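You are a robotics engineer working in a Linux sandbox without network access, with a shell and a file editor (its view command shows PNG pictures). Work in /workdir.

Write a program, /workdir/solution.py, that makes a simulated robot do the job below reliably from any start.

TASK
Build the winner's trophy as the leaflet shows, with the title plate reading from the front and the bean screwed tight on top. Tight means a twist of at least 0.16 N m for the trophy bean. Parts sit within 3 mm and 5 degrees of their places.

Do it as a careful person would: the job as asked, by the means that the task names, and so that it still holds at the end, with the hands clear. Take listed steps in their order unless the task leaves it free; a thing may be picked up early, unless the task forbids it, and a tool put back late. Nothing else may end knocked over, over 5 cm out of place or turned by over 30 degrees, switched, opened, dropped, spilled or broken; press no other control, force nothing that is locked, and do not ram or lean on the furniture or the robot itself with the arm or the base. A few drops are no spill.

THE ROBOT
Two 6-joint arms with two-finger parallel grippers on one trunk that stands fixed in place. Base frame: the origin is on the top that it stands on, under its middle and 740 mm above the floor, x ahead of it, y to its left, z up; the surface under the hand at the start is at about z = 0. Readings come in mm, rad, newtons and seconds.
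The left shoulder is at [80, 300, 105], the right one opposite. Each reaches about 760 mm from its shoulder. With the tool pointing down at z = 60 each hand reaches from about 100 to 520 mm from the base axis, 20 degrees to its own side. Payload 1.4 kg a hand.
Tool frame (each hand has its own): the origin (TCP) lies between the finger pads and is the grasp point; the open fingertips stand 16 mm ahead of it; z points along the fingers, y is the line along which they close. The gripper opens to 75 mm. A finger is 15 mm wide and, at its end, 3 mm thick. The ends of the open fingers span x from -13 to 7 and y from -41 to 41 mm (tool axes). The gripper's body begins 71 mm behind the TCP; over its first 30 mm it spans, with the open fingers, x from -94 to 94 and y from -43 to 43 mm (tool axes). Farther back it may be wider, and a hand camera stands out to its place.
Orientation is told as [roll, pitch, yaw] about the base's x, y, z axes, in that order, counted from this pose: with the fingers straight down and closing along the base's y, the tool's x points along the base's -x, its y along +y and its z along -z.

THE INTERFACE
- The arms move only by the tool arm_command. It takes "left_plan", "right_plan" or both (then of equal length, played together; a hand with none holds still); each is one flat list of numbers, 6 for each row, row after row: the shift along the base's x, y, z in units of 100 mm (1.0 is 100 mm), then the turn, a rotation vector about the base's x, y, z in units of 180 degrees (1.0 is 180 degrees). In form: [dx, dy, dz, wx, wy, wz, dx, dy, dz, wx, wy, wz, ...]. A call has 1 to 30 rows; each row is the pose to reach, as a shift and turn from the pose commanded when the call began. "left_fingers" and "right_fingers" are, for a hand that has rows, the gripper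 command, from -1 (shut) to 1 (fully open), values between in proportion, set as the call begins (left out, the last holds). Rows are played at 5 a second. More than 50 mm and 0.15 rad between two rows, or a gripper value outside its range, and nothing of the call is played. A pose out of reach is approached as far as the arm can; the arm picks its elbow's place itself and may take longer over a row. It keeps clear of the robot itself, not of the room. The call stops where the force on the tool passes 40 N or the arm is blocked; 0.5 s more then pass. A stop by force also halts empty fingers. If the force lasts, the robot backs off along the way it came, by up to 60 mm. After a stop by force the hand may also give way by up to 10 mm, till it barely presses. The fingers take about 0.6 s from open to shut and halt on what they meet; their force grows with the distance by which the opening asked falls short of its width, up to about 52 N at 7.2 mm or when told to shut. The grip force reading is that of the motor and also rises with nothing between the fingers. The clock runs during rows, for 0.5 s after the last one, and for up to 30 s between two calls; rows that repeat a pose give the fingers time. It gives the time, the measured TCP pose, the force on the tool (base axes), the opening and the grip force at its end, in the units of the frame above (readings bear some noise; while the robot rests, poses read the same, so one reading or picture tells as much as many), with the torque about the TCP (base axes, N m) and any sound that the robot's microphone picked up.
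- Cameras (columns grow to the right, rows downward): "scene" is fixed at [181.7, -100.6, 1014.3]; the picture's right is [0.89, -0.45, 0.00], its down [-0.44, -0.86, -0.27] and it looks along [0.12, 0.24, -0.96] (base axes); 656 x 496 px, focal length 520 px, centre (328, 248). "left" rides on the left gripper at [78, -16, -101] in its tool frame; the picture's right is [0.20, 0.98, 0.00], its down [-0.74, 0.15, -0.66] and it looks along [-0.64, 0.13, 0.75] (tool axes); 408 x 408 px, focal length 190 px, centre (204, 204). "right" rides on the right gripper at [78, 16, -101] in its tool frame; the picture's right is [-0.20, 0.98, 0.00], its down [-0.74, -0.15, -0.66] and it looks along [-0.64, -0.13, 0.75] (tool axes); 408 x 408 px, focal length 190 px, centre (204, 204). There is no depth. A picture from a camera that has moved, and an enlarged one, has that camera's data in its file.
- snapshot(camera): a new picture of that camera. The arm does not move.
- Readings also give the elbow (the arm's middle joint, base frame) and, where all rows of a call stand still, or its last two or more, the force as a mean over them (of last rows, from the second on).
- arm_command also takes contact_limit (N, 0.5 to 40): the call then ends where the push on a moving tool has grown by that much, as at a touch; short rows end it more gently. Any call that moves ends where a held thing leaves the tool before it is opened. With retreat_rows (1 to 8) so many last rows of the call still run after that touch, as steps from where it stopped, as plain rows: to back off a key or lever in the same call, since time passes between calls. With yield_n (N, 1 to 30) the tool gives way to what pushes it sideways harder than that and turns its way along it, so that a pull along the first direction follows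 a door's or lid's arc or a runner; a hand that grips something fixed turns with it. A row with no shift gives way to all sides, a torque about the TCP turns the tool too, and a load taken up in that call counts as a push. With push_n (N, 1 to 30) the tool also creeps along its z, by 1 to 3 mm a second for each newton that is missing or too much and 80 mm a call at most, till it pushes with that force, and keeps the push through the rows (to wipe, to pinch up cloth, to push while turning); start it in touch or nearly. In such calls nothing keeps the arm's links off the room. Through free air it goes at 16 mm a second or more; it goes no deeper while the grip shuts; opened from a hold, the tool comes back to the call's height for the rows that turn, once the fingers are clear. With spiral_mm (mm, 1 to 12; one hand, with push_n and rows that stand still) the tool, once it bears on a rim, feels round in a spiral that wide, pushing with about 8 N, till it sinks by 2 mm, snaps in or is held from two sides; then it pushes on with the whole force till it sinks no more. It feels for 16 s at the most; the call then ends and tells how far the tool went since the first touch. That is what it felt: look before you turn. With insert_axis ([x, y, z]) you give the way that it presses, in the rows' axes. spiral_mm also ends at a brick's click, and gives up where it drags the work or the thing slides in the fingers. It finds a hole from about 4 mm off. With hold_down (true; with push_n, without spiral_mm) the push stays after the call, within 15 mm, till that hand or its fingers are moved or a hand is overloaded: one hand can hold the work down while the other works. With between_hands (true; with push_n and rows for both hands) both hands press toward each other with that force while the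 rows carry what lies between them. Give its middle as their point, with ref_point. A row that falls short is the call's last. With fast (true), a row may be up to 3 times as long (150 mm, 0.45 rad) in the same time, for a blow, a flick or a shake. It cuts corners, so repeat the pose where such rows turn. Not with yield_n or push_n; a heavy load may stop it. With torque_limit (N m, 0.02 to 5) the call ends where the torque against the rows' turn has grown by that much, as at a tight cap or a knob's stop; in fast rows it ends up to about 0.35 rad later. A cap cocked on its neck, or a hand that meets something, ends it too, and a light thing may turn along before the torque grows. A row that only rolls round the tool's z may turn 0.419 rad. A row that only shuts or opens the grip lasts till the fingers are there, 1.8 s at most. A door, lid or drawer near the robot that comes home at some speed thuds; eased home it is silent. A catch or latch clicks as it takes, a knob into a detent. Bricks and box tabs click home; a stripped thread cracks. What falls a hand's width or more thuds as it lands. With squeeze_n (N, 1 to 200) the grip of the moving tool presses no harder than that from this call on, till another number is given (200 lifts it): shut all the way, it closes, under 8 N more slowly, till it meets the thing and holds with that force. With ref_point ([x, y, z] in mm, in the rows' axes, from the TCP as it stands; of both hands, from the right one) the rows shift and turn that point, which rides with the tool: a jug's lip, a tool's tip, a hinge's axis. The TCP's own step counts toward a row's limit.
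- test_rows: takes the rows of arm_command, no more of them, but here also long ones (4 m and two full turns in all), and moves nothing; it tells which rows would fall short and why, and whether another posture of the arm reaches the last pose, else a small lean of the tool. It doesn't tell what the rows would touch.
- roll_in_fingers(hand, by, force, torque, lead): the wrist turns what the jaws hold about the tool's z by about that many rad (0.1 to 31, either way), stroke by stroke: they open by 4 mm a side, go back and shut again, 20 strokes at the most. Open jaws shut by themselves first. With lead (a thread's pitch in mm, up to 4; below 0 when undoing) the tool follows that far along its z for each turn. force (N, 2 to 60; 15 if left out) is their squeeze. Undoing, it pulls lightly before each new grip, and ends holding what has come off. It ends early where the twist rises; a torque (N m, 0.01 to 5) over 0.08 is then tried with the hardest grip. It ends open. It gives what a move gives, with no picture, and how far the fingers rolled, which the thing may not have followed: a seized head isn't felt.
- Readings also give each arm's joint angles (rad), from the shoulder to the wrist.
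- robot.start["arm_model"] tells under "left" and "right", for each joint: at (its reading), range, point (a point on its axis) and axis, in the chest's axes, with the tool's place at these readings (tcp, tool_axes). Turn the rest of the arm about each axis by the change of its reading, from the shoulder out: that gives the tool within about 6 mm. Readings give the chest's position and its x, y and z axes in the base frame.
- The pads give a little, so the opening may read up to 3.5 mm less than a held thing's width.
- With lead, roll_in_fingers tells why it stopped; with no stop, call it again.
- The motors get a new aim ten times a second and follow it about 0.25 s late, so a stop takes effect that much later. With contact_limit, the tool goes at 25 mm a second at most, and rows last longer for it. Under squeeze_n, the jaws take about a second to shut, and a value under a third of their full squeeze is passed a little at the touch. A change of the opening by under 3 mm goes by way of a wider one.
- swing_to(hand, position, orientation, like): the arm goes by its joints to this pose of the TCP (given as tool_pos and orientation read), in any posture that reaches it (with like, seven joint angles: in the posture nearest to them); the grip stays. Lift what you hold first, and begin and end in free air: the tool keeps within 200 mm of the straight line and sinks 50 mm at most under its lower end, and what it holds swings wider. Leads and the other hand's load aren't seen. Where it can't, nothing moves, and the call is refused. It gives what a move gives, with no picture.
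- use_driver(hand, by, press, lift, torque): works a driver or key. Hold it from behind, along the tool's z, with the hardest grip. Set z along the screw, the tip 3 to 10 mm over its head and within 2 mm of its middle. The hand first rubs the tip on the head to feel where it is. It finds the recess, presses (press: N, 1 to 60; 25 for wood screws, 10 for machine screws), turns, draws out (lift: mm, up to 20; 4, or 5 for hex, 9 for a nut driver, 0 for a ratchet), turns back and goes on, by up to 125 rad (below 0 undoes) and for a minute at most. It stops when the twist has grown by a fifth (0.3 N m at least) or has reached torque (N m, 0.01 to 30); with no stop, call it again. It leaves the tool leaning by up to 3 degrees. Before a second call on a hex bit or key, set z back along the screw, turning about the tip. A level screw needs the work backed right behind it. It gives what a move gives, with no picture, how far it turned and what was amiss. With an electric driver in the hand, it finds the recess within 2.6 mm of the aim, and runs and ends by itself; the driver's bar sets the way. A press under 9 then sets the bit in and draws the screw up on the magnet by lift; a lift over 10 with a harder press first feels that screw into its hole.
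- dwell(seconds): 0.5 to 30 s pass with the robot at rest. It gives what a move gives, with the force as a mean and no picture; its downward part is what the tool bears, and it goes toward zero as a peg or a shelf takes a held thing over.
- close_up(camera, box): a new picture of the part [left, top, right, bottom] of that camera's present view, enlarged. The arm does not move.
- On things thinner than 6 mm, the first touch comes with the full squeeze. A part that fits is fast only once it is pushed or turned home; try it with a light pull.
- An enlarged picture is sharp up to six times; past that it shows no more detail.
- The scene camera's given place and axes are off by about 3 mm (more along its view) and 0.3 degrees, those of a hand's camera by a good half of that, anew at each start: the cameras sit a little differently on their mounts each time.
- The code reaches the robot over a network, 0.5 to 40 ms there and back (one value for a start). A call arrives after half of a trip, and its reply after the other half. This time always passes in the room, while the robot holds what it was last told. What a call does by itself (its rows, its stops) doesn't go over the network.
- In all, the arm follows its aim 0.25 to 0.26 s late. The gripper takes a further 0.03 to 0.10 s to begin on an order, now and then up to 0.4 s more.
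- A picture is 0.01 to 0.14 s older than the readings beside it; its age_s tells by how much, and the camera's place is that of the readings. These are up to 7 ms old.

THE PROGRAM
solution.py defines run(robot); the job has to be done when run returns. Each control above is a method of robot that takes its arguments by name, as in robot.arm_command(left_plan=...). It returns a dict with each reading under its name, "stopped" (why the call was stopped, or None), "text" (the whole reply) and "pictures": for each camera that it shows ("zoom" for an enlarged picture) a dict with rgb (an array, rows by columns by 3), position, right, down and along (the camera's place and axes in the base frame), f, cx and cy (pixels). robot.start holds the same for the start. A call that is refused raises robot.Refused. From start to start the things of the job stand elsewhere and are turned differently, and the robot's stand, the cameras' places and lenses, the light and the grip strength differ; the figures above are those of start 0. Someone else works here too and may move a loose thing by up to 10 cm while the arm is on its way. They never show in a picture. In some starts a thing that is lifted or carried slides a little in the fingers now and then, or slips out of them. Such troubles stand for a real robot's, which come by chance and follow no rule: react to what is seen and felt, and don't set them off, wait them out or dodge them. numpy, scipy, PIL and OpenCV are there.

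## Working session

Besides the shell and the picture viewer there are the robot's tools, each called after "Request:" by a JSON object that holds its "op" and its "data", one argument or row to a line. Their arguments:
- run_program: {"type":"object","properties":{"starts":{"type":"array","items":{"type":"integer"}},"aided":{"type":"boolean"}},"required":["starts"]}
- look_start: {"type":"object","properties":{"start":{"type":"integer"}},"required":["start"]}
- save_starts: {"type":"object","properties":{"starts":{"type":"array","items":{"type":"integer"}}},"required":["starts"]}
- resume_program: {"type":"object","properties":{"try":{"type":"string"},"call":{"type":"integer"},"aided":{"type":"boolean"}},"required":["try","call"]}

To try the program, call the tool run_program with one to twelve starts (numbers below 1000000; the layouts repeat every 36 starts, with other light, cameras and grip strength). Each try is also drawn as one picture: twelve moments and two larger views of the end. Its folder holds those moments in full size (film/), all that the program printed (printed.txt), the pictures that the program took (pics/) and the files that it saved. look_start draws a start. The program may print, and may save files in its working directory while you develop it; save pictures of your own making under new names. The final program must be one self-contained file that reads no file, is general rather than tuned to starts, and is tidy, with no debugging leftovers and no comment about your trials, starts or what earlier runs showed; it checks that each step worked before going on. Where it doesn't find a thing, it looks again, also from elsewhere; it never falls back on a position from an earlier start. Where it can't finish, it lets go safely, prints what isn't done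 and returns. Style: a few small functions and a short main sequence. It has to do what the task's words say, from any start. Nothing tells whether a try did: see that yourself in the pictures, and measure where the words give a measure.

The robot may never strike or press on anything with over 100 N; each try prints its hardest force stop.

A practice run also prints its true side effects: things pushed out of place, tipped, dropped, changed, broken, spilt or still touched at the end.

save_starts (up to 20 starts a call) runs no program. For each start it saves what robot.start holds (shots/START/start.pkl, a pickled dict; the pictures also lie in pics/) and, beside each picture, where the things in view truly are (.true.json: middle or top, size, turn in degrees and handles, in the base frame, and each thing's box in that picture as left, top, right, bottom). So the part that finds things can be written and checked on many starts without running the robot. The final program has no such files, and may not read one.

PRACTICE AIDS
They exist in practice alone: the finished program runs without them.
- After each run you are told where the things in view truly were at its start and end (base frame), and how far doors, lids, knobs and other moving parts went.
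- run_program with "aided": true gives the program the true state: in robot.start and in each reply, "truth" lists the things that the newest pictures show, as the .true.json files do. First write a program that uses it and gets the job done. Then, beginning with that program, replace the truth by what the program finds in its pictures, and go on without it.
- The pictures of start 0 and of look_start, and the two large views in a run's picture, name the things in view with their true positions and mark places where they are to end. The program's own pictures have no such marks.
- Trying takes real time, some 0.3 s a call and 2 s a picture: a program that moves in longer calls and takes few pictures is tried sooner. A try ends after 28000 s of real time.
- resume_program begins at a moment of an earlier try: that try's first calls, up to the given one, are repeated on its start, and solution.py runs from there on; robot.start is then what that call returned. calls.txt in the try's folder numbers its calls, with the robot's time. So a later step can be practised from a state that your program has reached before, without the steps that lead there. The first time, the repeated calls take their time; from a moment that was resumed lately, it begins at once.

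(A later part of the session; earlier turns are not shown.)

```bash
cd /workdir && cat src/d_world* src/e_outlines*
```

```text
# ---------------------------------------------------------------- what is known of the world

def spread(shift, turn):
    """Six standard deviations from mm and degrees, each one number or three."""
    return np.r_[np.ones(3) * shift, np.radians(np.ones(3) * turn)]


def tool_reading(reply, hand):
    frame = pose(reply[hand + "_tool_pos"], Rotation.from_euler("xyz", reply[hand + "_orientation"]).as_rotvec())
    return frame @ DOWN


def camera_reading(picture):
    frame = pose(picture["position"])
    frame[:3, :3] = Rotation.from_matrix(np.c_[picture["right"], picture["down"], picture["along"]]).as_matrix()
    return frame


class World:
    """A tree of frames (hands, cameras, things) whose errors one Kalman filter estimates."""

    def __init__(self, start):
        self.state, self.cov = np.zeros(0), np.zeros((0, 0))
        self.slots, self.tree, self.give = {}, {}, {}
        self.found, self.hunches, self.grasps = set(), {}, []
        self.motors, self.joints, self.opening = {}, {}, {}
        for hand in SIDE:
            self.renew(hand, ARM_SPREAD)
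            mount = inv(tool_reading(start, hand)) @ camera_reading(start["pictures"][hand])
            self.put(hand + " camera", hand, mount, spread((1.1, 1.1, 1.8), 0.2))
        self.put("scene camera", None, camera_reading(start["pictures"]["scene"]), spread((3, 3, 8), 0.3))
        self.put("stand", None, pose(), spread(0, 0))
        self.read(start)

    def renew(self, name, deviations):
        """Forgets the estimate of a node's error."""
        if name not in self.slots:
            self.slots[name] = len(self.state) + np.arange(len(deviations))
            self.state, self.cov = np.pad(self.state, (0, len(deviations))), np.pad(self.cov, (0, len(deviations)))
        slots = self.slots[name]
        self.state[slots] = self.cov[slots] = self.cov[:, slots] = 0
        self.loosen(name, deviations)

    def loosen(self, name, deviations):
        """Adds doubt: one deviation for each error, or a matrix whose columns are ways to be off."""
        ways = np.diag(deviations) if deviations.ndim == 1 else deviations
        self.cov[np.ix_(self.slots[name], self.slots[name])] += ways @ ways.T

    def put(self, name, parent, place, deviations):
        self.tree[name], self.give[name] = (parent, place), deviations
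        self.renew(name, deviations)

    def follow(self, hand, motors):
        """Moves the links after the motors, through the backlash; the passing error fades on the way."""
        before = self.joints.get(hand, motors)
        self.motors[hand], self.joints[hand] = motors, np.clip(before, motors - BACKLASH, motors + BACKLASH)
        moved = norm(self.joints[hand] - before)
        slots, keep = self.slots[hand][21:], np.exp(-moved / 0.6 - min(0.05, 5 * moved))
        self.state[slots] *= keep
        self.cov[slots] *= keep
        self.cov[:, slots] *= keep
        self.cov[slots, slots] += (1 - keep ** 2) * ARM_SPREAD[21:] ** 2

    def read(self, reply):
        for hand, side in SIDE.items():
            swing, shoulder, _, elbow, pitch, sway, roll = reply[hand + "_joint angles"]
            self.follow(hand, np.array([-side * swing, shoulder, elbow, pitch, side * (sway - pi / 2), -side * roll]))
            self.opening[hand] = reply[hand + "_opening"]

    def links(self, hand, joints=None):
        return true_chain(hand, self.joints[hand] if joints is None else joints, self.state[self.slots[hand]])[0]

    def frame(self, name):
        if name is None:
            return np.eye(4)
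        if name in SIDE:
            return self.links(name)[6]
        parent, place = self.tree[name]
        return self.frame(parent) @ place @ pose(*self.state[self.slots[name]].reshape(2, 3))

    def jacobian(self, name):
        """How the frame moves with each error, as a motion in the base frame."""
        result = np.zeros((6, len(self.state)))
        if name in SIDE:
            frames, load = true_chain(name, self.joints[name], self.state[self.slots[name]])
            hinges = np.array([adjoint(frame)[:, 3:] @ axis for frame, axis in zip(frames, AXES)]).T
            base, tool = adjoint(pose(frames[0][:3, 3])), adjoint(frames[6])
            result[:, self.slots[name]] = np.hstack([hinges, hinges[:, 1:4] * load, base, tool, tool])
        elif name is not None:
            result = self.jacobian(self.parent(name))
            result[:, self.slots[name]] = adjoint(self.frame(name))
        return result

    def doubt(self, name, other, point):
        """The covariance of a point of one frame as seen from another."""
        motion = adjoint(pose(-point))[:3] @ (self.jacobian(name) - self.jacobian(other))
        return motion @ self.cov @ motion.T

    def gain(self, motion, info, trust=1.0):
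        cross = self.cov @ motion.T / trust
        return cross @ inv(np.eye(len(info)) + info @ motion @ cross)

    def learn(self, name, camera, motion, info, pull):
        """The Kalman update. A surprise is put down to the thing having shifted or to the arm's play."""
        hand = self.parent(camera)
        for share in 0.15 * 1.5 ** np.arange(8):
            if pull @ motion @ (self.gain(motion, info, 0.01) - self.gain(motion, info)) @ pull < 13:
                break
            self.loosen(name, share * self.give[name])
            if hand:
                self.loosen(hand, 2 * share * ARM_SPREAD * (np.arange(len(ARM_SPREAD)) >= 21))
        gain = self.gain(motion, info)
        self.state = self.state + gain @ pull
        cov = self.cov - gain @ info @ motion @ self.cov
        self.cov = (cov + cov.T) / 2

    def solve(self, hand, tool, margin=0.03):
        """The joint readings that truly bring the tool to this pose, or None."""
        aim = tool
        for _ in range(4):
            joints = joints_for(hand, aim)
            if joints is None:
                return None
            aim = tool @ inv(self.links(hand, joints)[6]) @ aim
        low = LOW + margin * np.array([1, 1, 8, 1, 1, 1])  # a nearly straight elbow has no reach to spare
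        return joints if (joints > low).all() and (joints < HIGH - margin).all() else None

    def parent(self, name):
        return self.tree[name][0] if name in self.tree else None

    def things(self, parent=...):
        return [name for name in SOLIDS if name in self.tree and parent in (..., self.parent(name))]

    def bodies(self, names):
        return [(solid, frame) for name in names for frame in [self.frame(name)] for solid in SOLIDS[name]]

    def arm_bodies(self, hand, joints=None):
        frames = self.links(hand, joints)
        return hand_bodies(hand, frames[6], self.opening[hand]) + link_bodies(frames)



# ---------------------------------------------------------------- fitting outlines

CHANNELS = np.array([[1 / 3, 1.0, -0.6], [1 / 3, 0, 1.2], [1 / 3, -1.0, -0.6]], np.float32)


class View:
    """One picture, good for as long as its camera has not moved."""

    def __init__(self, world, camera, picture):
        self.world, self.camera, self.rgb = world, camera + " camera", picture["rgb"]
        self.focal, self.centre = picture["f"], np.array([picture["cx"], picture["cy"]])
        self.size = np.array(self.rgb.shape[1::-1])
        self.colour = self.rgb.astype(np.float32) @ CHANNELS

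    def project(self, points):
        """Pixels and depths of points in the base frame."""
        local = carry(inv(self.world.frame(self.camera)), points)
        return local[..., :2] / np.maximum(local[..., 2:], 1) * self.focal + self.centre, local[..., 2]

    def ground(self, pixels, height=0.0):
        """Where the sight lines through these pixels come down to that height."""
        frame = self.world.frame(self.camera)
        rays = np.c_[(pixels - self.centre) / self.focal, np.ones(len(pixels))] @ frame[:3, :3].T
        return frame[:3, 3] + rays * (height - frame[2, 3]) / np.minimum(rays[:, 2:], -0.01)

    def within(self, pixels, border=3):
        return ((pixels > border) & (pixels < self.size - border)).all(-1)

    def slopes(self, points):
        """How the pixels change with the points: n x 2 x 3."""
        pixels, depth = self.project(points)
        axes = self.world.frame(self.camera)[:3, :3].T
        return (self.focal * axes[:2] - (pixels - self.centre)[..., None] * axes[2]) / depth[:, None, None]


def hidden(eye, points, bodies, margin):
    """Which points some body hides from the eye."""
    result = np.zeros(len(points), bool)
    rays = (points - eye) / norm(points - eye, axis=1, keepdims=True)
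    for solid, frame in bodies:
        middle = carry(frame, solid.middle) - eye
        near = (norm(np.cross(rays, middle), axis=1) < solid.radius + abs(margin)) & ~result
        if near.any() and solid.heights(carry(inv(frame), eye)).max() > margin:
            result[near] = solid.blocks(carry(inv(frame), eye), carry(inv(frame), points[near]), margin)
    return result


def border(view, points, step):
    """Points along the picture's outline of a convex shape, with their outward normals."""
    pixels, depth = view.project(points)
    if depth.min() < 10 or np.abs(pixels).max() > 2e4:
        return np.zeros((0, 3)), np.zeros((0, 2))
    a = cv2.convexHull(pixels.astype(np.float32), returnPoints=False).ravel()
    b = np.roll(a, -1)
    sides = pixels[b] - pixels[a]
    ends = np.r_[0, np.cumsum(norm(sides, axis=1))]
    marks = np.arange(step / 2, ends[-1], step)
    side = np.searchsorted(ends, marks) - 1
    length = np.diff(ends)[side, None]
    share = (marks - ends[side])[:, None] / length
    keep = view.within(pixels[a[side]] + share * sides[side])
    near, far = (1 - share) / depth[a[side], None], share / depth[b[side], None]
    spots = (near * points[a[side]] + far * points[b[side]]) / (near + far)
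    return spots[keep], (sides[side, ::-1] * (1, -1) / length)[keep]


def outline(view, name, step=5):
    """The visible edges of a thing: points in its own frame, and their normals in the picture."""
    world = view.world
    frame, eye = world.frame(name), world.frame(view.camera)[:3, 3]
    own, found = world.bodies([name]), []
    shapes = [(solid.points, [body for body in own if body[0] is not solid], 0.4) for solid, _ in own]
    for points, rest, margin in shapes + [(rim, own, -0.3) for rim in RIMS.get(name, [])]:
        spots, normals = border(view, carry(frame, points), step)
        found.append(np.c_[spots, normals][~hidden(eye, spots, rest, margin)])
    found = np.vstack(found)
    if name == "fingertips":
        found = found[carry(inv(frame), found[:, :3])[:, 2] > -3]
    else:
        found = found[~hidden(eye, found[:, :3], world.bodies(n for n in world.things() if n != name), 0.7)]
        found = found[~hidden(eye, found[:, :3], world.arm_bodies("left") + world.arm_bodies("right"), 1.2)]
    return carry(inv(frame), found[:, :3]), found[:, 3:]


def on_edge(view, pixels, normals, scale):
    """From 0 to 1: how clearly the picture has an edge across each normal, at a scale of so many pixels."""
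    blurred = cv2.GaussianBlur(view.colour, (0, 0), 0.6 + 0.7 * scale)
    weight = scale / (blurred[..., :1] + 25) / 8
    a, b = (cv2.remap(cv2.Sobel(blurred, -1, *order) * weight, np.float32(pixels - 0.5), None, cv2.INTER_LINEAR)
            for order in ((1, 0), (0, 1)))
    nu, nv = np.float32(normals[..., :1]), np.float32(normals[..., 1:])
    edge = np.maximum(norm(a * nu + b * nv, axis=2) - norm(b * nu - a * nv, axis=2), 0) * view.within(pixels)
    return edge / (edge + 0.04)


def handle_votes(view):
    """For each whole degree by which the cup may be turned on the plinth, how well its handle shows there."""
    world = view.world
    frame, eye = pose(world.frame("cup")[:3, 3], turn_of(world.frame("plinth"))), world.frame(view.camera)[:3, 3]
    lines = np.array([carry(frame @ pose(turn=radians(degrees) * Z), LOOP) for degrees in range(360)])
    out = np.cross(np.gradient(lines, axis=1), lines - eye)
    out *= 2.8 / norm(out, axis=2, keepdims=True)
    points = np.hstack([lines + out, lines - out])
    pixels, depth = view.project(points)
    normals = pixels - np.roll(pixels, len(LOOP), axis=1)
    screens = world.bodies(name for name in ("cup", "saucer", "lid") if name in world.tree)
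    screens = screens[:1] + screens[2:] + world.arm_bodies("left") + world.arm_bodies("right")
    shown = view.within(pixels) & ~hidden(eye, points.reshape(-1, 3), screens, 0).reshape(depth.shape)
    edges = on_edge(view, pixels, normals / norm(normals, axis=2, keepdims=True), 0.27 * view.focal / depth.mean())
    return ((edges - 0.3) * shown).sum(1)


def best_shift(view, pixels, normals, doubt):
    """The shift in the picture, within its doubt, that lays the outline on the strongest edges."""
    reach = np.minimum(3.5 * np.sqrt(np.diag(doubt)) + 4, 150)
    stride = max(1.0, reach.max() / 30)
    shifts = np.stack(np.meshgrid(*[np.arange(-r, r, stride) for r in reach]), -1).reshape(-1, 2)
    few = slice(None, None, len(pixels) // 150 + 1)
    far = np.einsum("ni,ij,nj->n", shifts, inv(doubt + 4 * np.eye(2)), shifts)
    return shifts[np.argmax(on_edge(view, pixels[few] + shifts[:, None], normals[few], stride).mean(1) - 0.006 * far)]


def nearest_edges(view, pixels, normals, width):
    """For each outline point the offset of the likeliest edge along its normal, and that edge's strength."""
    offsets = np.arange(-3 * width - 2, 3 * width + 2.1, 0.5)
    line = pixels[:, None] + offsets[:, None] * normals[:, None] - 0.5
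    profile = sum(cv2.remap(view.colour, (line + k * normals[:, None, ::-1] * (1, -1)).astype(np.float32), None,
                            cv2.INTER_LINEAR, borderMode=cv2.BORDER_REPLICATE) for k in range(-2, 3)) / 5
    slope = norm(gaussian_filter1d(profile, 2.2, axis=1, order=1, mode="nearest"), axis=2)
    slope *= 2 / (profile[..., 0].mean(1, keepdims=True) + 25)
    before, here, after = slope[:, :-2], slope[:, 1:-1], slope[:, 2:]
    strength = here ** 2 / (here ** 2 + 0.025 ** 2) * ((here >= before) & (here > after))
    choice = (strength * here ** 0.3 * np.exp(-offsets[1:-1] ** 2 / (2 * width ** 2))).argmax(1)
    before, here, after, strength = (a[np.arange(len(pixels)), choice] for a in (before, here, after, strength))
    return offsets[choice + 1] + np.clip((before - after) / (before - 2 * here + after - 1e-9), -1, 1) / 4, strength


def agreement(normals, good):
    """The share of an outline that lies on edges, in the direction in which it is worst."""
    weights = (normals @ np.linalg.eigh(normals.T @ normals)[1]) ** 2
    return ((good @ weights + 4 * good.mean()) / (weights.sum(0) + 4)).min()


def pixel_rows(view, points, normals, middle):
    """How far outline points move along their normals for a small shift and turn about the middle."""
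    pull = np.einsum("ni,nij->nj", normals, view.slopes(points))
    return np.c_[pull, np.cross(points - middle, pull)]


def fit(view, name, needed=0.6):
    """Lays a thing's outline on the picture and, if it sits well, lets the filter learn from that.

    Gives the share of the outline that lies on edges, or 0 if too little of it is in sight.
    """
    world = view.world
    spots, normals = outline(view, name)
    if len(spots) < 12:
        return 0.0
    points = carry(world.frame(name), spots)
    middle = points.mean(0)
    slope, ray = view.slopes(middle[None])[0], middle - world.frame(view.camera)[:3, 3]
    per_mm = norm(slope[0])
    doubt = slope @ world.doubt(name, view.camera, middle) @ slope.T + per_mm ** 2 * np.eye(2)
    shift = best_shift(view, view.project(points)[0], normals, 2 * doubt)
    warp = pixel_rows(view, points, normals, middle)
    warp -= normals @ np.linalg.lstsq(normals, warp)[0]
    # Each picture has errors of its own, most of all in the distance that it tells by size.
    by_size = hypot(0.25, 0.08 * per_mm) / (np.std(warp[:, :3] @ ray) + 1)
    noise = np.r_[spread(hypot(0.15, 0.3 / per_mm), 0.2), by_size]
    world.renew("picture", noise)
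    prior, finest, width = world.state.copy(), 1.5 * max(1, per_mm / 4), 0
    for count in itertools.count():
        if count % 3 == 1:
            spots, normals = outline(view, name)
            if len(spots) < 12:
                world.state = prior
                return 0.0
        motion = adjoint(pose(-middle)) @ (world.jacobian(name) - world.jacobian(view.camera))
        if count == 0:
            doubt = np.sqrt(((warp @ motion @ world.cov) * (warp @ motion)).sum(1).max())
            width = np.clip(3 * doubt, 3 * finest, 10 * finest)
        own = world.slots["picture"]
        motion[:, own] = np.c_[np.eye(6), np.r_[ray, 0, 0, 0]]
        points = carry(world.frame(name), spots)
        rows = pixel_rows(view, points, normals, middle)
        lead = shift * (count == 0) + normals * (rows @ motion[:, own] @ world.state[own])[:, None]
        offset, strength = nearest_edges(view, view.project(points)[0] + lead, normals, width)
        weight = strength / (1 + (offset / (0.8 * width)) ** 2) ** 2
        weight *= min(1, 20 / (weight.sum() + 1e-9)) / (0.35 * min(width, 3 * finest)) ** 2
        miss = offset + normals @ shift * (count == 0) + rows @ (motion @ (world.state - prior))
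        evidence = motion, rows.T @ (rows * weight[:, None]), rows.T @ (weight * miss)
        world.state = prior + world.gain(*evidence[:2], trust=0.15) @ evidence[2]
        if width == finest:
            break
        width = max(0.85 * width, finest)
    world.state, share = prior, agreement(normals, (np.abs(offset) < 0.8 * width) & (strength > 0.4))
    if share >= needed:
        world.loosen("picture", 8 * (1 - share) * noise)
        world.learn(name, view.camera, *evidence)
    return share
```

```bash
cd /workdir && cat src/f_recog* src/g_motion*
```

```text
# ---------------------------------------------------------------- recognising things

# Warmth, redness and lightness, as logarithms counted from the blue of the table.
TINTS = dict(plinth=(0.23, 0, -0.5), leaflet=(0.36, 0, 0.4), rest=(0.9, -0.2, -0.3), foot=(1.2, -0.6, -0.4),
             column=(0.55, 0.1, -0.6), collar=(0.2, 0, -0.1), stem=(1.0, 1.1, -0.6), saucer=(1.2, -0.6, -0.3),
             cup=(1.4, -0.6, -0.7), lid=(0.42, -0.05, 0.5), bean=(1.1, -0.15, -0.9))
FIRST_YAWS = dict(plinth=np.arange(4) * pi / 2, leaflet=[0], rest=[-0.8, 0, 0.8], cup=np.arange(8) * pi / 4,
                  bean=np.arange(3) * pi / 3)
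MARBLE_TOP = corners((-65, 65), (-58, 58), (PLINTH_TOP,))  # the plinth's sides mirror the table
SLOT_RAILS = corners((SLOT_X - 4, SLOT_X + 4), np.linspace(-45, 45, 7), (50,))
Guess = collections.namedtuple("Guess", "score name place in_sight")


class Segments:
    """What stands out from the table in one picture, as patches at several levels of contrast, largest first."""

    def __init__(self, view):
        self.view, self.free, self.patches = view, self.open_table(view), []
        if self.free.sum() < 500:
            return
        logs = np.log(cv2.GaussianBlur(view.rgb.astype(np.float32), (0, 0), 1) + 8)
        self.tints = logs @ np.float32([[1, 1, 1 / 3], [0, -2, 1 / 3], [-1, 1, 1 / 3]])
        sample = self.tints[self.free][::7]
        self.tints -= np.median(sample[sample[:, 0] <= np.median(sample[:, 0])], axis=0)
        contrast = (self.tints[..., 0] + 0.3 * np.clip(self.tints[..., 2], 0, 0.6)) * self.free
        for level in (0.13, 0.22, 0.4, 0.65):
            for contour in cv2.findContours(np.uint8(contrast > level), cv2.RETR_EXTERNAL, cv2.CHAIN_APPROX_SIMPLE)[0]:
                if cv2.contourArea(contour) > 30:
                    self.patches.append((cv2.drawContours(0 * np.uint8(self.free), [contour], 0, 1, -1) > 0) & self.free)
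        self.patches.sort(key=lambda patch: -patch.sum())

    @staticmethod
    def open_table(view):
        """Which pixels look at the table, past the robot and what it has built."""
        world, shape = view.world, view.size[::-1] // 4
        ground = view.ground(np.indices(shape)[::-1].reshape(2, -1).T * 4.0 + 2)
        robot = world.arm_bodies("left") + world.arm_bodies("right")
        robot += world.bodies(["stand"] + world.things("left") + world.things("right"))
        robot += world.bodies(world.things("plinth") if "plinth" in world.found else [])
        free = (np.abs(ground[:, :2] - (350, 0)) < (400, 780)).all(1)
        free[free] = ~hidden(world.frame(view.camera)[:3, 3], ground[free], robot, 2.5)
        return free.reshape(shape).repeat(4, 0).repeat(4, 1)

    def share_on(self, mask, points):
        pixels = self.view.project(points)[0]
        columns, rows = pixels[self.view.within(pixels)].astype(int).T
        return mask[rows, columns].sum() / len(points)

    def match(self, patch, name, yaw):
        """Slides and turns a thing on the table till its picture covers the patch best: the overlap and the place."""
        view, body = self.view, SOLIDS[name][0]
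        shapes, to_camera = shapes_of(view.world, name), inv(view.world.frame(view.camera))
        left, top, width, height = cv2.boundingRect(np.uint8(patch))
        low = np.maximum((left - width // 2 - 4, top - height // 2 - 4), 0)
        window = np.s_[low[1]:top + 3 * height // 2 + 4, low[0]:left + 3 * width // 2 + 4]
        patch, free = patch[window], self.free[window]

        def place(x, y, turn=0.0):
            return pose((x, y, 0), (yaw + turn / body.radius) * Z)

        def drawn(shapes, values):
            mask, frame = np.zeros(patch.shape, np.uint8), to_camera @ place(*values)
            for points in shapes:
                local = carry(frame, points)
                pixels = local[:, :2] / np.maximum(local[:, 2:], 20) * view.focal + view.centre - low - 0.5
                cv2.fillConvexPoly(mask, cv2.convexHull(np.int32(8 * pixels)), 1, shift=3)
            return mask.view(bool) & free

        def overlap(values):
            whole = drawn(shapes, values)
            sure = drawn([MARBLE_TOP], values) if name == "plinth" else whole
            return np.count_nonzero(whole & patch) / np.count_nonzero(sure | patch)

        middle = view.ground(np.argwhere(patch).mean(0)[None, ::-1] + low, min(body.middle[2], 40))[0]
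        first = np.r_[middle[:2], [0] * (name in FIRST_YAWS)]
        if overlap(first) < 0.3:
            return 0.0, None
        simplex = first + body.radius / 3 * np.eye(len(first) + 1, len(first))
        best = minimize(lambda values: -overlap(values), first, method="Nelder-Mead",
                        options=dict(initial_simplex=simplex, xatol=body.radius / 50, fatol=0.01))
        return -best.fun, place(*best.x)

    def guesses(self, patch):
        """What a patch may be, by its colour and shape."""
        tint = np.median(self.tints[patch], axis=0)
        for name, usual in TINTS.items():
            leeway, base = 0.08 + 0.35 * hypot(*usual[:2]), SOLIDS[name][0].points
            oddness = norm((tint - usual) / (leeway, 0.6 * leeway, 0.5))
            for yaw in FIRST_YAWS.get(name, [0]) if oddness < 2 and not self.view.world.parent(name) else []:
                overlap, place = self.match(patch, name, yaw)
                if overlap < 0.55 or name == "leaflet" and place[0, 0] < 0.7:
                    continue
                in_sight = self.share_on(self.free, carry(place, base[base[:, 2] < 60]))
                if name == "plinth":
                    in_sight = 1.5 * min(in_sight, self.share_on(self.tints[..., 0] > 0.45, carry(place, SLOT_RAILS)))
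                if in_sight > 0.45:
                    yield Guess(overlap - 0.05 * oddness ** 2, name, place, in_sight)


def shapes_of(world, name):
    """The corners of a thing's bodies and of what it carries, in its own frame."""
    carried = [(solid.points, inv(world.frame(name)) @ frame) for solid, frame in world.bodies(world.things(name))]
    if name == "rest" and "plate" not in world.tree:
        carried = [(SOLIDS["plate"][0].points, pose(8 * Z))]
    return [solid.points for solid in SOLIDS[name]] + [carry(frame, points) for points, frame in carried]


def book_found(world, name, place):
    """Enters a thing as newly seen. The plate stands in its rest with its face toward the robot."""
    if name == "rest":
        place = place @ pose(turn=pi * Z * (place[0, 0] < 0))
        if "plate" not in world.tree:
            world.put("plate", "rest", pose(8 * Z), spread((0.3, 0.7, 0.2), (0.1, 1, 0.2)))
    world.found.add(name)
    world.put(name, None, place, spread((4, 4, 0.1), (0.1, 0.1, 3)))
    world.loosen(name, spread((40, 40, 8), (3, 3, 4)) if name == "leaflet" else spread((40, 40, 0), (0, 0, 4)))


def pin(view, name, place):
    """Tells the filter in which direction the camera saw a thing. Gives False, and does not, if that is too far off."""
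    world, point = view.world, view.world.frame(name)[:3, 3]
    across = np.linalg.svd(place[None, :3, 3] - world.frame(view.camera)[:3, 3])[2][1:] / 3
    off, doubt = across @ (place[:3, 3] - point), across @ world.doubt(name, view.camera, point) @ across.T
    turn = wrap((yaw_of(place) - yaw_of(world.frame(name))) * (2 if name in ("rest", "bean") else 1))
    if off @ inv(doubt + np.eye(2)) @ off > 16 or name in FIRST_YAWS and abs(turn) > 0.25:
        return False
    rows = np.c_[across, np.zeros((2, 3))]
    motion = adjoint(pose(-point)) @ (world.jacobian(name) - world.jacobian(view.camera))
    world.learn(name, view.camera, motion, rows.T @ rows, rows.T @ off)
    return True


def trial(view, guess):
    """How well a guess's outline fits, tried on a copy of the filter and with some freedom in distance."""
    view = copy.copy(view)
    view.world = copy.deepcopy(view.world)
    book_found(view.world, guess.name, guess.place)
    view.world.loosen(guess.name, spread((0, 0, 6), (1, 1, 0)))
    pin(view, guess.name, guess.place)
    return fit(view, guess.name, needed=2)


def alike(guess, other):
    return guess.name == other.name and (guess.name != "plinth" or (guess.place.T @ other.place)[0, 0] > 0.8)


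def recognise(view, point):
    """Enters the thing that an enlarged picture shows in front of a point, and gives its name.

    A thing that is not shown beyond doubt is only kept as a hunch.
    """
    world, segments, tried = view.world, Segments(view), []
    central = [patch for patch in segments.patches if segments.share_on(patch, point[None])]
    found = sorted((guess for patch in central for guess in segments.guesses(patch)), key=lambda guess: -guess.score)
    for guess in found:
        if guess.score > found[0].score - 0.15 and not any(alike(guess, other) for _, other in tried):
            tried.append((guess.score + trial(view, guess), guess))
    tried.sort(key=lambda entry: -entry[0])
    note('tried',' '.join('%s %.2f %.2f %.0f s%.1f|'%(g.name,g.score,t-g.score,yaw_of(g.place)*57.3,g.in_sight) for t,g in tried))
    if not tried or tried[0][0] < 1.2:
        return None
    merit, (score, name, place, in_sight) = tried[0]
    handle_unclear = name == "cup" and any(guess.name == name and guess.score > score - 0.012
                                           and (guess.place.T @ place)[0, 0] < 0.9 for guess in found)
    enough = max([score + 0.65 if name == "plinth" else 1.3] + [rival for rival, _ in tried[1:]]) + 0.1
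    if merit < enough or in_sight < 0.85 or handle_unclear:
        if merit > world.hunches.get(name, [0])[0]:
            world.hunches[name] = merit, place[:3, 3]
        return None
    if name == "leaflet" or name not in world.found or not pin(view, name, place):
        book_found(world, name, place)
        pin(view, name, place)
    fit(view, name, 0.75)
    return name


def lose(world, name):
    """Notes that a thing is no longer where it was believed to be."""
    point = world.frame(name)[:3, 3] * (1, 1, 0)
    if world.parent(name):
        world.put(name, None, pose(point), spread(0, 0))
    world.found.discard(name)
    world.hunches.pop(name, None)
    if name != "plinth":
        world.hunches[name] = 0, point


# ---------------------------------------------------------------- moving

class Trouble(Exception):
    """A step did not work out."""


class NoWay(Trouble):
    """A move was not begun, for want of room."""


class NotFound(Trouble):
    """A thing was looked for from everywhere."""


FLOOR = (block((-900, 1200), (-1200, 1200), (-50, 0)), np.eye(4))
SELF_MARGIN = 14.0  # the robot keeps this much room round its own parts
MOUNTS = [(block((33, 90), (-93, 93), (0, 25)), pose(300 * side * Y)) for side in SIDE.values()]


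class Space:
    """Tells how far an arm, with what it holds, stays from everything else.

    The other arm is taken where it is, or at all the postures given.
    """

    def __init__(self, world, hand, opening=None, ignore=(), load=None, floor=None, others=(None,)):
        self.world, self.hand = world, hand
        self.opening = world.opening[hand] if opening is None else opening
        load = {name: inv(world.frame(hand)) @ world.frame(name) for name in world.things(hand)} if load is None else load
        self.load = [(solid, grip) for name, grip in load.items() for solid in SOLIDS[name]]
        self.fixed = world.bodies(name for name in world.things() if name not in (*ignore, *load))
        self.other = [body for joints in others for body in world.arm_bodies(OTHER[hand], joints)]
        self.floor = [] if floor is None else [(FLOOR[0], pose(floor * Z))]

    def room(self, joints, enough=40.0):
        frames = self.world.links(self.hand, joints)
        hand = hand_bodies(self.hand, frames[6], self.opening) + [(s, frames[6] @ grip) for s, grip in self.load]
        links = link_bodies(frames)
        enough = clearance(hand + links[1:], self.fixed, min(enough, wrist_out(frames) - 40))
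        enough = clearance(hand + links[3:], self.floor, enough)
        enough = clearance(hand + links[1:], self.other, enough + SELF_MARGIN) - SELF_MARGIN
        return clearance(hand, links[:2] + MOUNTS, enough + SELF_MARGIN / 2) - SELF_MARGIN / 2

    def route(self, start, goal, margin):
        """Corners of a free way between two postures, from two trees that grow toward each other. None if it fails.

        The way keeps the margin, except close to an end that has less room itself.
        """
        ends = [(end, self.room(end) - 2) for end in (start, goal)]

        def free(joints):
            needed = min(margin, *(room + 1.5 * margin * norm(joints - end) for end, room in ends))
            return self.room(joints, needed + 1) > needed

        def open_way(a, b):
            count = int(np.abs(b - a) @ (560, 560, 480, 260, 200, 140) / 30) + 1
            return all(free(a + (b - a) * t) for t in np.random.default_rng(0).permutation(count + 1) / count)

        def shortened(way):
            if len(way) < 3:
                return way
            skip = next(i for i in range(len(way) - 1, 0, -1) if i == 1 or open_way(way[0], way[i]))
            return way[:1] + shortened(way[skip:])

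        chance, trees = np.random.default_rng(0), [[[start]], [[goal]]]
        high = np.array([0, -0.25, 1.5, 0.9, 0, 0])
        for count in range(250):
            grown, other = trees[count % 2], trees[1 - count % 2]
            way = grown[0]
            if count:
                aim = start + (goal - start) * chance.random(6)
                aim += (high - aim) * chance.random() * (0, 1, 1, 1, 1, 1) + chance.normal(0, 0.1 + count / 400, 6)
                way = min(grown, key=lambda w: norm(w[-1] - aim))
                aim = way[-1] + (np.clip(aim, LOW + 0.05, HIGH - 0.05) - way[-1]) * chance.uniform(0.3, 1)
                if not open_way(way[-1], aim):
                    continue
                way = way + [aim]
                grown.append(way)
            rest = min(other, key=lambda w: norm(w[-1] - way[-1]))
            if open_way(way[-1], rest[-1]):
                return shortened((way + rest[::-1])[::-1 if count % 2 else 1])
        return None


def lowest_safe(world):
    """How low a hand may travel: above the loose parts, or above the rod as long as a tall thing is not found."""
    return 50 if world.found >= {"plinth", "leaflet"} else 240


def in_steps(hand, start, end):
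    """Postures from start (left out) to end, each within one row of the one before."""
    tools = [chain(hand, start + (end - start) * t)[6] for t in np.linspace(0, 1, 6)]
    pace = max(max(norm((a - b)[:3, 3]) / 40, norm(turn_of(a @ inv(b))) / 0.125) for a, b in zip(tools, tools[1:]))
    count = int(5 * pace) + 1
    return [start + (end - start) * t for t in np.arange(1, count + 1) / count]


def rows_for(hand, origin, tools):
    rows = [np.r_[(tool - origin)[:3, 3] / 100, turn_of(tool @ inv(origin)) / pi] for tool in tools]
    return {hand + "_plan": np.ravel(rows).tolist()}


class Drive:
    """What an arm was last told, which way its joints were going, and how far they hang under their commands."""

    def __init__(self, world, hand):
        self.aim, self.command = world.joints[hand], chain(hand, world.motors[hand])[6]
        self.lead, self.sag = np.zeros(6), np.zeros(6)


class Rig:
    """The robot, moved and read through the filter."""

    def __init__(self, robot):
        self.robot, self.reply, self.world = robot, robot.start, World(robot.start)
        self.drives = {hand: Drive(self.world, hand) for hand in SIDE}
        self.lenses = {name: View(self.world, name, picture) for name, picture in robot.start["pictures"].items()}

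    def call(self, control, **arguments):
        try:
            reply = getattr(self.robot, control)(**arguments)
        except self.robot.Refused as refusal:
            raise Trouble(f"{control} was refused: {refusal}") from refusal
        if "left_tool_pos" in reply:
            self.reply = reply
            self.world.read(reply)
        return reply

    def play(self, hand, way, touching=False, **options):
        """Runs through joint postures, leading each joint by its friction. Tells whether a torque limit ended it.

        The joints are soft: where a move may touch something, aiming past it makes a gentle push.
        """
        world, drive = self.world, self.drives[hand]
        start = last = drive.aim if touching else world.joints[hand]
        postures = [joints for a, b in zip([start, *way], way) for joints in in_steps(hand, a, b)]
        while postures:
            origin, tools = drive.command, []
            while postures and len(tools) < 27:
                joints = postures.pop(0)
                change = np.where(abs(way[-1] - start) + abs(joints - start) > 0.004, joints - last, 0)
                drive.lead, drive.aim, last = np.clip(drive.lead + change / 0.0015, -1, 1), joints, joints
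                command = chain(hand, joints + drive.sag + drive.lead * (FRICTION + BACKLASH))[6]
                tools, drive.command = tools + between(drive.command, command, 48, 0.145), command
                world.follow(hand, np.where(abs(joints - way[-1]) > 0.012, joints, world.motors[hand]))
            reply = self.call("arm_command", **rows_for(hand, origin, tools + tools[-1:]), **options)
            stopped = reply["stopped"] or next((key for key in reply if "out of reach" in key), None)
            if stopped:
                self.drives[hand] = Drive(world, hand)
                if "torque_limit" in options and "torque" in stopped:
                    return True
                raise Trouble(f"the {hand} arm was stopped: {stopped}")
        if not touching:
            lag = np.clip(last + drive.lead * BACKLASH - world.motors[hand], -0.04, 0.04)
            drive.sag += lag * min(0.35 + 3 * norm(last - start), 0.8)
        return False

    def line(self, hand, *tools, step=25.0, touching=False, **options):
        """Moves the tool along straight lines."""
        starts = [self.world.links(hand, self.drives[hand].aim if touching else None)[6], *tools]
        postures = [self.world.solve(hand, tool, 0.0) for a, b in zip(starts, tools) for tool in between(a, b, step, 0.12)]
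        if any(joints is None for joints in postures):
            raise Trouble(f"the {hand} arm cannot reach along its way")
        return self.play(hand, postures, touching, **options)

    def travel(self, hand, goal):
        """Moves to a posture by a way that keeps clear of everything and well above the loose parts."""
        if goal is None:
            raise Trouble(f"the {hand} arm cannot reach its goal")
        start, space = self.world.joints[hand], Space(self.world, hand, floor=lowest_safe(self.world))
        if np.abs(goal - start).max() < 0.02:
            return
        way = space.route(start, goal, 24.0) or space.route(start, goal, 12.0)
        if way is None:
            raise NoWay(f"the {hand} arm finds no free way")
        self.play(hand, way[1:])

    def allows(self, hand, *tools):
        """Asks the robot whether its own body lets the tool come through these poses to the last."""
        start, postures = self.world.joints[hand], [self.world.solve(hand, tool, -1) for tool in tools]
        if any(joints is None for joints in postures):
            return False
        postures = [start + (postures[0] - start) * t for t in np.arange(1, 11) / 11] + postures
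        rows = rows_for(hand, self.drives[hand].command, [chain(hand, joints)[6] for joints in postures])
        short = self.call("test_rows", **rows).get(hand + " hand would fall short", "")
        return str(len(postures)) not in re.findall(r"\d+", short.split("(")[0])

    def fingers(self, hand, opening, squeeze=200):
        self.play(hand, [self.drives[hand].aim] * (6 if opening == 0 else 2), touching=True,
                  squeeze_n=squeeze, **{hand + "_fingers": min(opening / 37.5 - 1, 1)})

    def view(self, camera, point=None, radius=0.0):
        """A new picture; with a point, enlarged round it. None if that is out of the camera's field."""
        if point is None:
            return View(self.world, camera, self.call("snapshot", camera=camera)["pictures"][camera])
        lens = self.lenses[camera]
        pixel, depth = lens.project(point)
        if depth < 30 or not lens.within(pixel):
            return None
        half = lens.size / 2 * np.clip(2 * radius * lens.focal / depth / lens.size.min(), 1 / 6, 1)
        middle = np.clip(pixel, half, lens.size - half)
        box = [int(round(value)) for value in (*(middle - half), *(middle + half))]
        return View(self.world, camera, self.call("close_up", camera=camera, box=box)["pictures"]["zoom"])

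    def measure(self, camera, name, spot=None, radius=None, also=(), needed=0.6):
        """Takes a close look at a thing, or at a spot on it. Gives those of it and the things named that fit."""
        points = np.vstack([solid.points for solid in SOLIDS[name]])
        middle = (points.min(0) + points.max(0)) / 2
        point = carry(self.world.frame(name), middle if spot is None else spot)
        doubt = np.sqrt(np.linalg.eigvalsh(self.world.doubt(name, camera + " camera", point))[1])
        view = self.view(camera, point, (radius or 1.15 * norm(points - middle, axis=1).max()) + 3 * doubt + 3)
        return {thing for thing in (name, *also) if view and fit(view, thing, needed) >= needed}
```

```bash
cd /workdir && cat src/h_views* src/i_plans*
```

```text
# ---------------------------------------------------------------- looking for things

HIGH_VIEW, LOW_VIEW = (-0.39, 1.565, 1.42, 0, 0), (-0.36, 1.92, 1.405, 0, 0)  # postures, but for the swing


def rest_posture(hand):
    return np.array([0.6 * SIDE[hand], -0.3, 1.4, 1.0, 0, 0])


def go_to_rest(rig, hand):
    rig.travel(hand, rest_posture(hand))


def bearing(hand, point):
    return atan2(point[1] - 300 * SIDE[hand], point[0] - 60)


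def lookouts(world, hand, point, distances, tilts, others=(None,)):
    """Free postures from which the hand's camera has a clear sight of the point, best first."""
    space, mount = Space(world, hand, floor=lowest_safe(world), others=others), world.tree[hand + " camera"][1][:3, 3]
    screens = world.bodies(n for n in ("leaflet", "stand") if n in world.tree) + world.arm_bodies(OTHER[hand], others[0])
    for swing, distance, tilt in itertools.product((0, 20, -20, 40, -40, 65, -65, 90, -90), distances, tilts):
        axes = pointing(bearing(hand, point) + radians(swing), radians(tilt))
        tool = pose(point - carry(axes, mount + distance * np.array([-0.26, 0.1 * SIDE[hand], 0.96]))) @ axes
        joints = world.solve(hand, tool, 0.06)
        if joints is not None and wrist_out(chain(hand, joints)) > 100 and space.room(joints) > 18:
            if not hidden(carry(tool, mount), point[None], screens, 0)[0]:
                yield joints


def rise(rig, hand):
    """From wherever the hand starts, straight up and then back to a high posture."""
    tool = rig.world.frame(hand)
    heading = bearing(hand, tool[:3, 3])
    back = -30 * np.array([np.cos(heading), np.sin(heading), 0]) * (norm(tool[:2, 3] - (60, 300 * SIDE[hand])) > 300)
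    rig.line(hand, pose((*(tool[:3, 3] + back)[:2], 270)) @ pointing(heading, radians(45)))


def calibrate(rig, hand):
    """Finds how the camera sits on its mount, from the open fingertips."""
    rig.world.put("fingertips", hand, pose(), spread(0.05, 0.05))
    rig.measure(hand, "fingertips", (0, 0, 10), 46)
    del rig.world.tree["fingertips"]


def look_round(rig, camera):
    """Takes a close look at all that stands out in a camera's picture. Gives the names of the things recognised."""
    wide = rig.view(camera)
    segments, looked_at = Segments(wide), []
    for patch in segments.patches:
        if any(old[patch].mean() > 0.5 and (name or patch.sum() > 0.6 * old.sum()) for old, name in looked_at):
            continue
        if any(segments.guesses(patch)):
            pixels = np.argwhere(patch)[:, ::-1] + 0.5
            point = wide.ground(pixels.mean(0, keepdims=True))[0]
            radius = (1.5 * np.abs(pixels - pixels.mean(0)).max() + 4) * wide.project(point)[1] / wide.focal
            view = rig.view(camera, point, radius)
            looked_at.append((patch, view and recognise(view, point)))
    return {name for _, name in looked_at if name}


def stations():
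    """Cameras and postures that together show the whole table. A camera without a posture looks as it stands."""
    yield from ((camera, None) for camera in ("scene", *SIDE))
    for folded, swings in ((HIGH_VIEW, (-10, 35, -45)), (LOW_VIEW, (-80, -25, 30, 85, -110)), (HIGH_VIEW, (80, 10, -80))):
        for swing, hand in itertools.product(swings, SIDE):
            yield hand, np.r_[radians(swing) * SIDE[hand], folded]
        yield "scene", None


def closer_look(world, point, count):
    """A camera and a posture for a look down on a point, another for each count."""
    hands = sorted(SIDE, key=lambda hand: -SIDE[hand] * point[1])[::-1 if count % 2 else 1]
    choices = ((hand, joints) for hand in hands for joints in lookouts(world, hand, point, (260, 330, 420), (15, 35, 0)))
    return next(itertools.islice(choices, 9 * (count // 2), None), ("scene", None))


def visit(rig, hand, posture):
    """Goes to a posture if there is room for that, and tells whether it did."""
    if Space(rig.world, hand, floor=lowest_safe(rig.world)).room(posture) < 10:
        return False
    with contextlib.suppress(NoWay):
        rig.travel(hand, posture)
        return True
    return False


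def visit_any(rig, hand, postures):
    return any(visit(rig, hand, joints) for joints in itertools.islice(postures, 4))


def viewpoints(rig, point):
    """Gives one hand after the other to look at a point: first as they stand, then from more and more sides."""
    for skip, hand in itertools.product((None, 0, 9, 27), SIDE):
        choices = itertools.islice(lookouts(rig.world, hand, point, (230, 280, 340), (50, 35, 65)), skip, None)
        if skip is None or visit_any(rig, hand, choices):
            yield hand


def search(rig, wanted):
    """Looks from more and more places till the wanted things are all found. Hunches are followed first."""
    world, tour, visits = rig.world, stations(), collections.Counter()
    while missing := [name for name in wanted if name not in world.found]:
        hunch = next((name for name in missing if name in world.hunches and visits[name] < 5), None)
        if hunch:
            camera, posture = closer_look(world, world.hunches.pop(hunch)[1], visits[hunch])
            visits[hunch] += 1
        else:
            camera, posture = next(tour, (None, None))
        note('search',missing,hunch,camera,posture)
        if camera is None:
            raise NotFound(f"not found: {', '.join(missing)}")
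        if posture is None or not world.things(camera) and visit(rig, camera, posture):
            look_round(rig, camera)


def survey(rig):
    """Finds all things, and lets each hand's camera take its bearings from the plinth and the rod."""
    world = rig.world
    look_round(rig, "scene")
    for hand in SIDE:
        calibrate(rig, hand)
        rise(rig, hand)
    for hand in SIDE:
        rig.play(hand, [np.r_[radians(-55) * SIDE[hand], HIGH_VIEW]])
        look_round(rig, hand)
    search(rig, TINTS)
    for hand in SIDE:
        go_to_rest(rig, hand)
    for hand in SIDE:
        for spot, radius, distances, tilts in (((0, 0, 80), 150, (330, 300, 360), (30, 45, 20)),
                                               ((ROD_X, 0, ROD_TOP - 15), 40, (260, 230, 300, 350), (60, 45, 75, 30))):
            point = carry(world.frame("plinth"), spot)
            visit_any(rig, hand, lookouts(world, hand, point, distances, tilts))
            rig.measure(hand, "plinth", spot, radius)


# ---------------------------------------------------------------- planning grips

# The width between the fingers, and how high the fingertips stay above the part's base.
GRIPS = dict(foot=(56, 1.8), column=(34, 6), collar=(42, 1.8), stem=(26, 2.5), saucer=(28, 13.5), cup=(57, 22),
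             lid=(24, 9), bean=(23, 22), plate=(3, 22))
SEAT = dict(zip(ORDER + ["bean"], PLINTH_TOP + np.cumsum([0] + [HEIGHT[name] for name in ORDER])), plate=PLINTH_TOP)
MOUTH = dict(dict.fromkeys(SEAT, ROD_TOP), plate=51.0)  # where a part begins to go on or in
FINAL_YAW = dict(plate=0.0, cup=radians(-88.5))  # tightening the bean drags the cup on a little
STEEP = radians(57)  # from this tilt on, the rod passes the palm
SWINGS = np.radians([0, 15, -15, 30, -30, 45, -45, 60, -60, 75, -75, 90, -90, 105, -105, 120, -120, 135, -135])


def opening_for(name):
    return min(GRIPS[name][0] + (30 if name == "bean" else 22), 75)


def grip_on(name, heading, tilt):
    """The tool in the part's frame."""
    side = (-1 if tilt < 0 else 1, 1, 1)
    return pose(GRIPS[name][1] * Z, heading * Z) @ pose(-2.5 * X * side) @ pointing(0, tilt) @ pose(-CORNER * side)


def heading_of(tool):
    return atan2(-tool[0, 1], tool[1, 1])


def tilt_of(tool):
    return atan2(-tool[2, 0], -tool[2, 2])


def over(world, name, height, yaw=0.0):
    """A part's frame at some height on the upright line through its place."""
    return world.frame("plinth") @ pose((SLOT_X if name == "plate" else ROD_X, 0, height), yaw * Z)


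def holding(world, name, grip, height, heading):
    """The tool that holds a part over its place, with the hand at this heading in the plinth's frame."""
    return over(world, name, height, heading - heading_of(grip)) @ grip


def above(tool, height=70):
    """The tool raised. If it is tilted backward it also straightens, for the wrist would run out."""
    return raised(tool, height) @ pose(turn=-np.clip(-tilt_of(tool) - 0.15, 0, 0.4) * height / 70 * Y)


def least_room(space, tools):
    """The least clearance over these tool poses; below zero if one is out of reach."""
    postures = [space.world.solve(space.hand, tool, 0.05) for tool in tools]
    if any(joints is None for joints in postures):
        return -99.0
    return min(space.room(joints, 20.0) for joints in postures)


def working_space(world, hand, name):
    """The room for a hand at the trophy, where its fingers may come close to the parts below."""
    close = [part for part in ORDER if SEAT[part] < SEAT[name]] + ["lid"] * (name == "cup")
    return Space(world, hand, GRIPS[name][0] + 12, [name, *close], {}, -5, [rest_posture(OTHER[hand])])


def leaned(name, grip, tilt):
    """The grip after the hand has pivoted about its pads to another tilt."""
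    pads = pose((GRIPS[name][1] + 5) * Z, heading_of(grip) * Z)
    return pads @ pose(turn=(tilt_of(grip) - tilt) * Y) @ inv(pads) @ grip


def way_down(world, hand, name, grip, heading):
    """Heights and grips that take a part down to its place, as far as the hand has room."""
    space, way, height = working_space(world, hand, name), [], MOUTH[name] + 22
    while True:
        if height < MOUTH[name] - 45 and SEAT[name] + GRIPS[name][1] < ROD_TOP - 80 and tilt_of(grip) < STEEP - 0.01:
            turned = leaned(name, grip, STEEP)
            if least_room(space, [holding(world, name, turned, way[-1][0], heading)]) > 8:
                grip = turned
                way.append((way[-1][0], grip))
        if least_room(space, [holding(world, name, grip, max(height, PLINTH_TOP + 7), heading)]) < 7:
            return way
        way.append((height, grip))
        if height == SEAT[name]:
            return way
        height = max(height - 14, SEAT[name])


def best_way_down(world, hand, name, grip):
    """The cost, the hand's heading and the way with which it gets a part closest to its place."""
    line, best = over(world, name, 0), (np.inf, None, [])
    swings = dict(plate=[], bean=np.radians(range(48, -1, -6))).get(name, SWINGS[:11])
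    right = [FINAL_YAW[name] + heading_of(grip)] if name in FINAL_YAW else []
    for heading in right + [bearing(hand, line[:3, 3]) - yaw_of(line) + swing for swing in swings]:
        way = way_down(world, hand, name, grip, heading)
        if way and way[-1][0] <= max(MOUTH[name] - 35, SEAT[name]):
            cost = way[-1][0] - SEAT[name] + 25 * (right not in ([], [heading]))
            if cost < best[0] - 5:
                best = cost, heading, way
            if way[-1][0] == SEAT[name]:
                break
    return best


def headings_on(name, base):
    """Headings of the hand, in the part's frame, at which the fingers find a good hold."""
    if name in ("plate", "bean"):
        return [pi / 2, -pi / 2] if name == "plate" else [0, pi, 0.5, -0.5, pi + 0.5, pi - 0.5, pi / 2, -pi / 2]
    return [heading for heading in base + SWINGS if name != "cup" or abs(np.sin(heading)) < 0.82]


def failed_before(world, hand, tool):
    """Whether the hand has gone for a part in nearly this pose twice already."""
    return sum(other == hand and norm((tool - old)[:3, 3]) < 25 and norm(turn_of(inv(old) @ tool)) < 0.2
               for other, old in world.grasps) > 1


def grips_at(world, hand, name, tilt):
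    """Rooms and grips with which the hand can take the part from where it stands, the roomiest first."""
    frame = world.frame(name)
    space = Space(world, hand, opening_for(name), [name] + ["rest"] * (name == "plate"), {}, None, [rest_posture(OTHER[hand])])
    grips = [grip_on(name, heading, tilt) for heading in headings_on(name, bearing(hand, frame[:3, 3]) - yaw_of(frame))]
    grips = [grip for grip in grips if not failed_before(world, hand, frame @ grip)]
    rooms = [least_room(space, [frame @ grip, above(frame @ grip)]) for grip in grips]
    return [(rooms[i], grips[i]) for i in np.argsort(np.negative(rooms), kind="stable") if rooms[i] > 3]


def best_plan(world, name):
    """The hand and the grip with which a part is best taken from where it stands."""
    plans = []
    tilts = (10, 20, 30, 0) if name == "plate" else (35, 28, 42, 22, 15, 0, -15, -24, -30)
    for hand, (rank, tilt) in itertools.product(SIDE, enumerate(tilts)):
        price = 3 * rank + abs(norm(world.frame(name)[:2, 3] - (60, 300 * SIDE[hand])) - 300) / 100
        if plans and min(plan[0] for plan in plans) < price:
            continue
        for room, grip in grips_at(world, hand, name, radians(tilt))[:None if name in FINAL_YAW else 1]:
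            cost = best_way_down(world, hand, name, grip)[0]
            plans.append((price + 20 - room + 20 / room - 1 + min(cost, 200), hand, grip))
    if not plans:
        raise Trouble(f"no hand can take the {name}")
    return min(plans, key=lambda plan: plan[0])[1:]


def best_hand(world, name):
    """The least cost at which a part goes into its place from a well-chosen grip, and the hand for that."""
    return min((best_way_down(world, hand, name, grip_on(name, 0, radians(35)))[0], hand) for hand in SIDE)


def good_spot(world, hand, name, grip):
    """A free spot where this hand can stand a part down, to be taken well by the best hand for it, or by this one."""
    here, tried = world.frame(name)[:3, 3], copy.deepcopy(world)
    space = Space(world, hand, opening_for(name), [name], {}, None, [rest_posture(OTHER[hand])])
    points = sorted(corners(range(120, 460, 35), range(-490, 500, 35), (0,)), key=lambda point: norm(point - here))
    for taker, point, swing in itertools.product((best_hand(world, name)[1], hand), points, (0, 0.5, -0.5)):
        place = pose(point, (bearing(hand, point) + swing - heading_of(grip)) * Z)
        tried.put(name, None, place, spread(0, 0))
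        if (clearance(tried.bodies([name]), space.fixed) > 30
                and least_room(space, [place @ grip, above(place @ grip)]) > 10
                and any(room > 10 for room, _ in grips_at(tried, taker, name, radians(35)))):
            return place
    raise Trouble(f"there is no free spot for the {name}")


def standoff(world, hand, tool, distances=(60,)):
    """A pose behind this one, along the fingers or, where the wrist would run out, flatter."""
    behind = [pose(carry(pointing(heading_of(tool), tilt), -distance * Z)) @ raised(tool, 3)
              for distance in distances for tilt in np.linspace(tilt_of(tool), pi / 2, 6)]
    return next((pose_ for pose_ in behind if world.solve(hand, pose_, 0.05) is not None), behind[0])


def swing_range(world, hand, name, tilt):
    """The least and the greatest heading, in the plinth's frame, at which a hand can hold a part on the rod."""
    space, line = working_space(world, hand, name), over(world, name, 0)
    middle, heights = bearing(hand, line[:3, 3]) - yaw_of(line), (SEAT[name], SEAT[name] + 9)

    def free(heading):
        tools = [over(world, name, z) @ grip_on(name, heading, tilt) for z in heights]
        return least_room(space, tools + [standoff(world, hand, tools[0])] * (name == "cup")) > 8

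    return [[middle, *itertools.takewhile(free, middle + sign * np.radians(range(3, 90, 3)))][-1] for sign in (-1, 1)]


def best_stroke(world, angle):
    """The hand, its tilt, heading and turn that take the cup farthest through this angle, clear of the handle."""
    strokes = []
    for hand, tilt in itertools.product(SIDE, np.radians([40, 55])):
        low, high = swing_range(world, hand, "cup", tilt)
        for heading in np.linspace(low, high, 25):
            turn = np.clip(heading + angle, low, high) - heading
            if abs(np.sin(heading - turn_in_place(world, "cup"))) < 0.78:
                cost = abs(angle - turn) + 0.02 * (abs(2 * heading + turn - low - high) + low - high + tilt)
                strokes.append((cost, hand, tilt, heading, turn))
    if not strokes:
        raise Trouble("no hand can turn the cup")
    return min(strokes)[1:]
```

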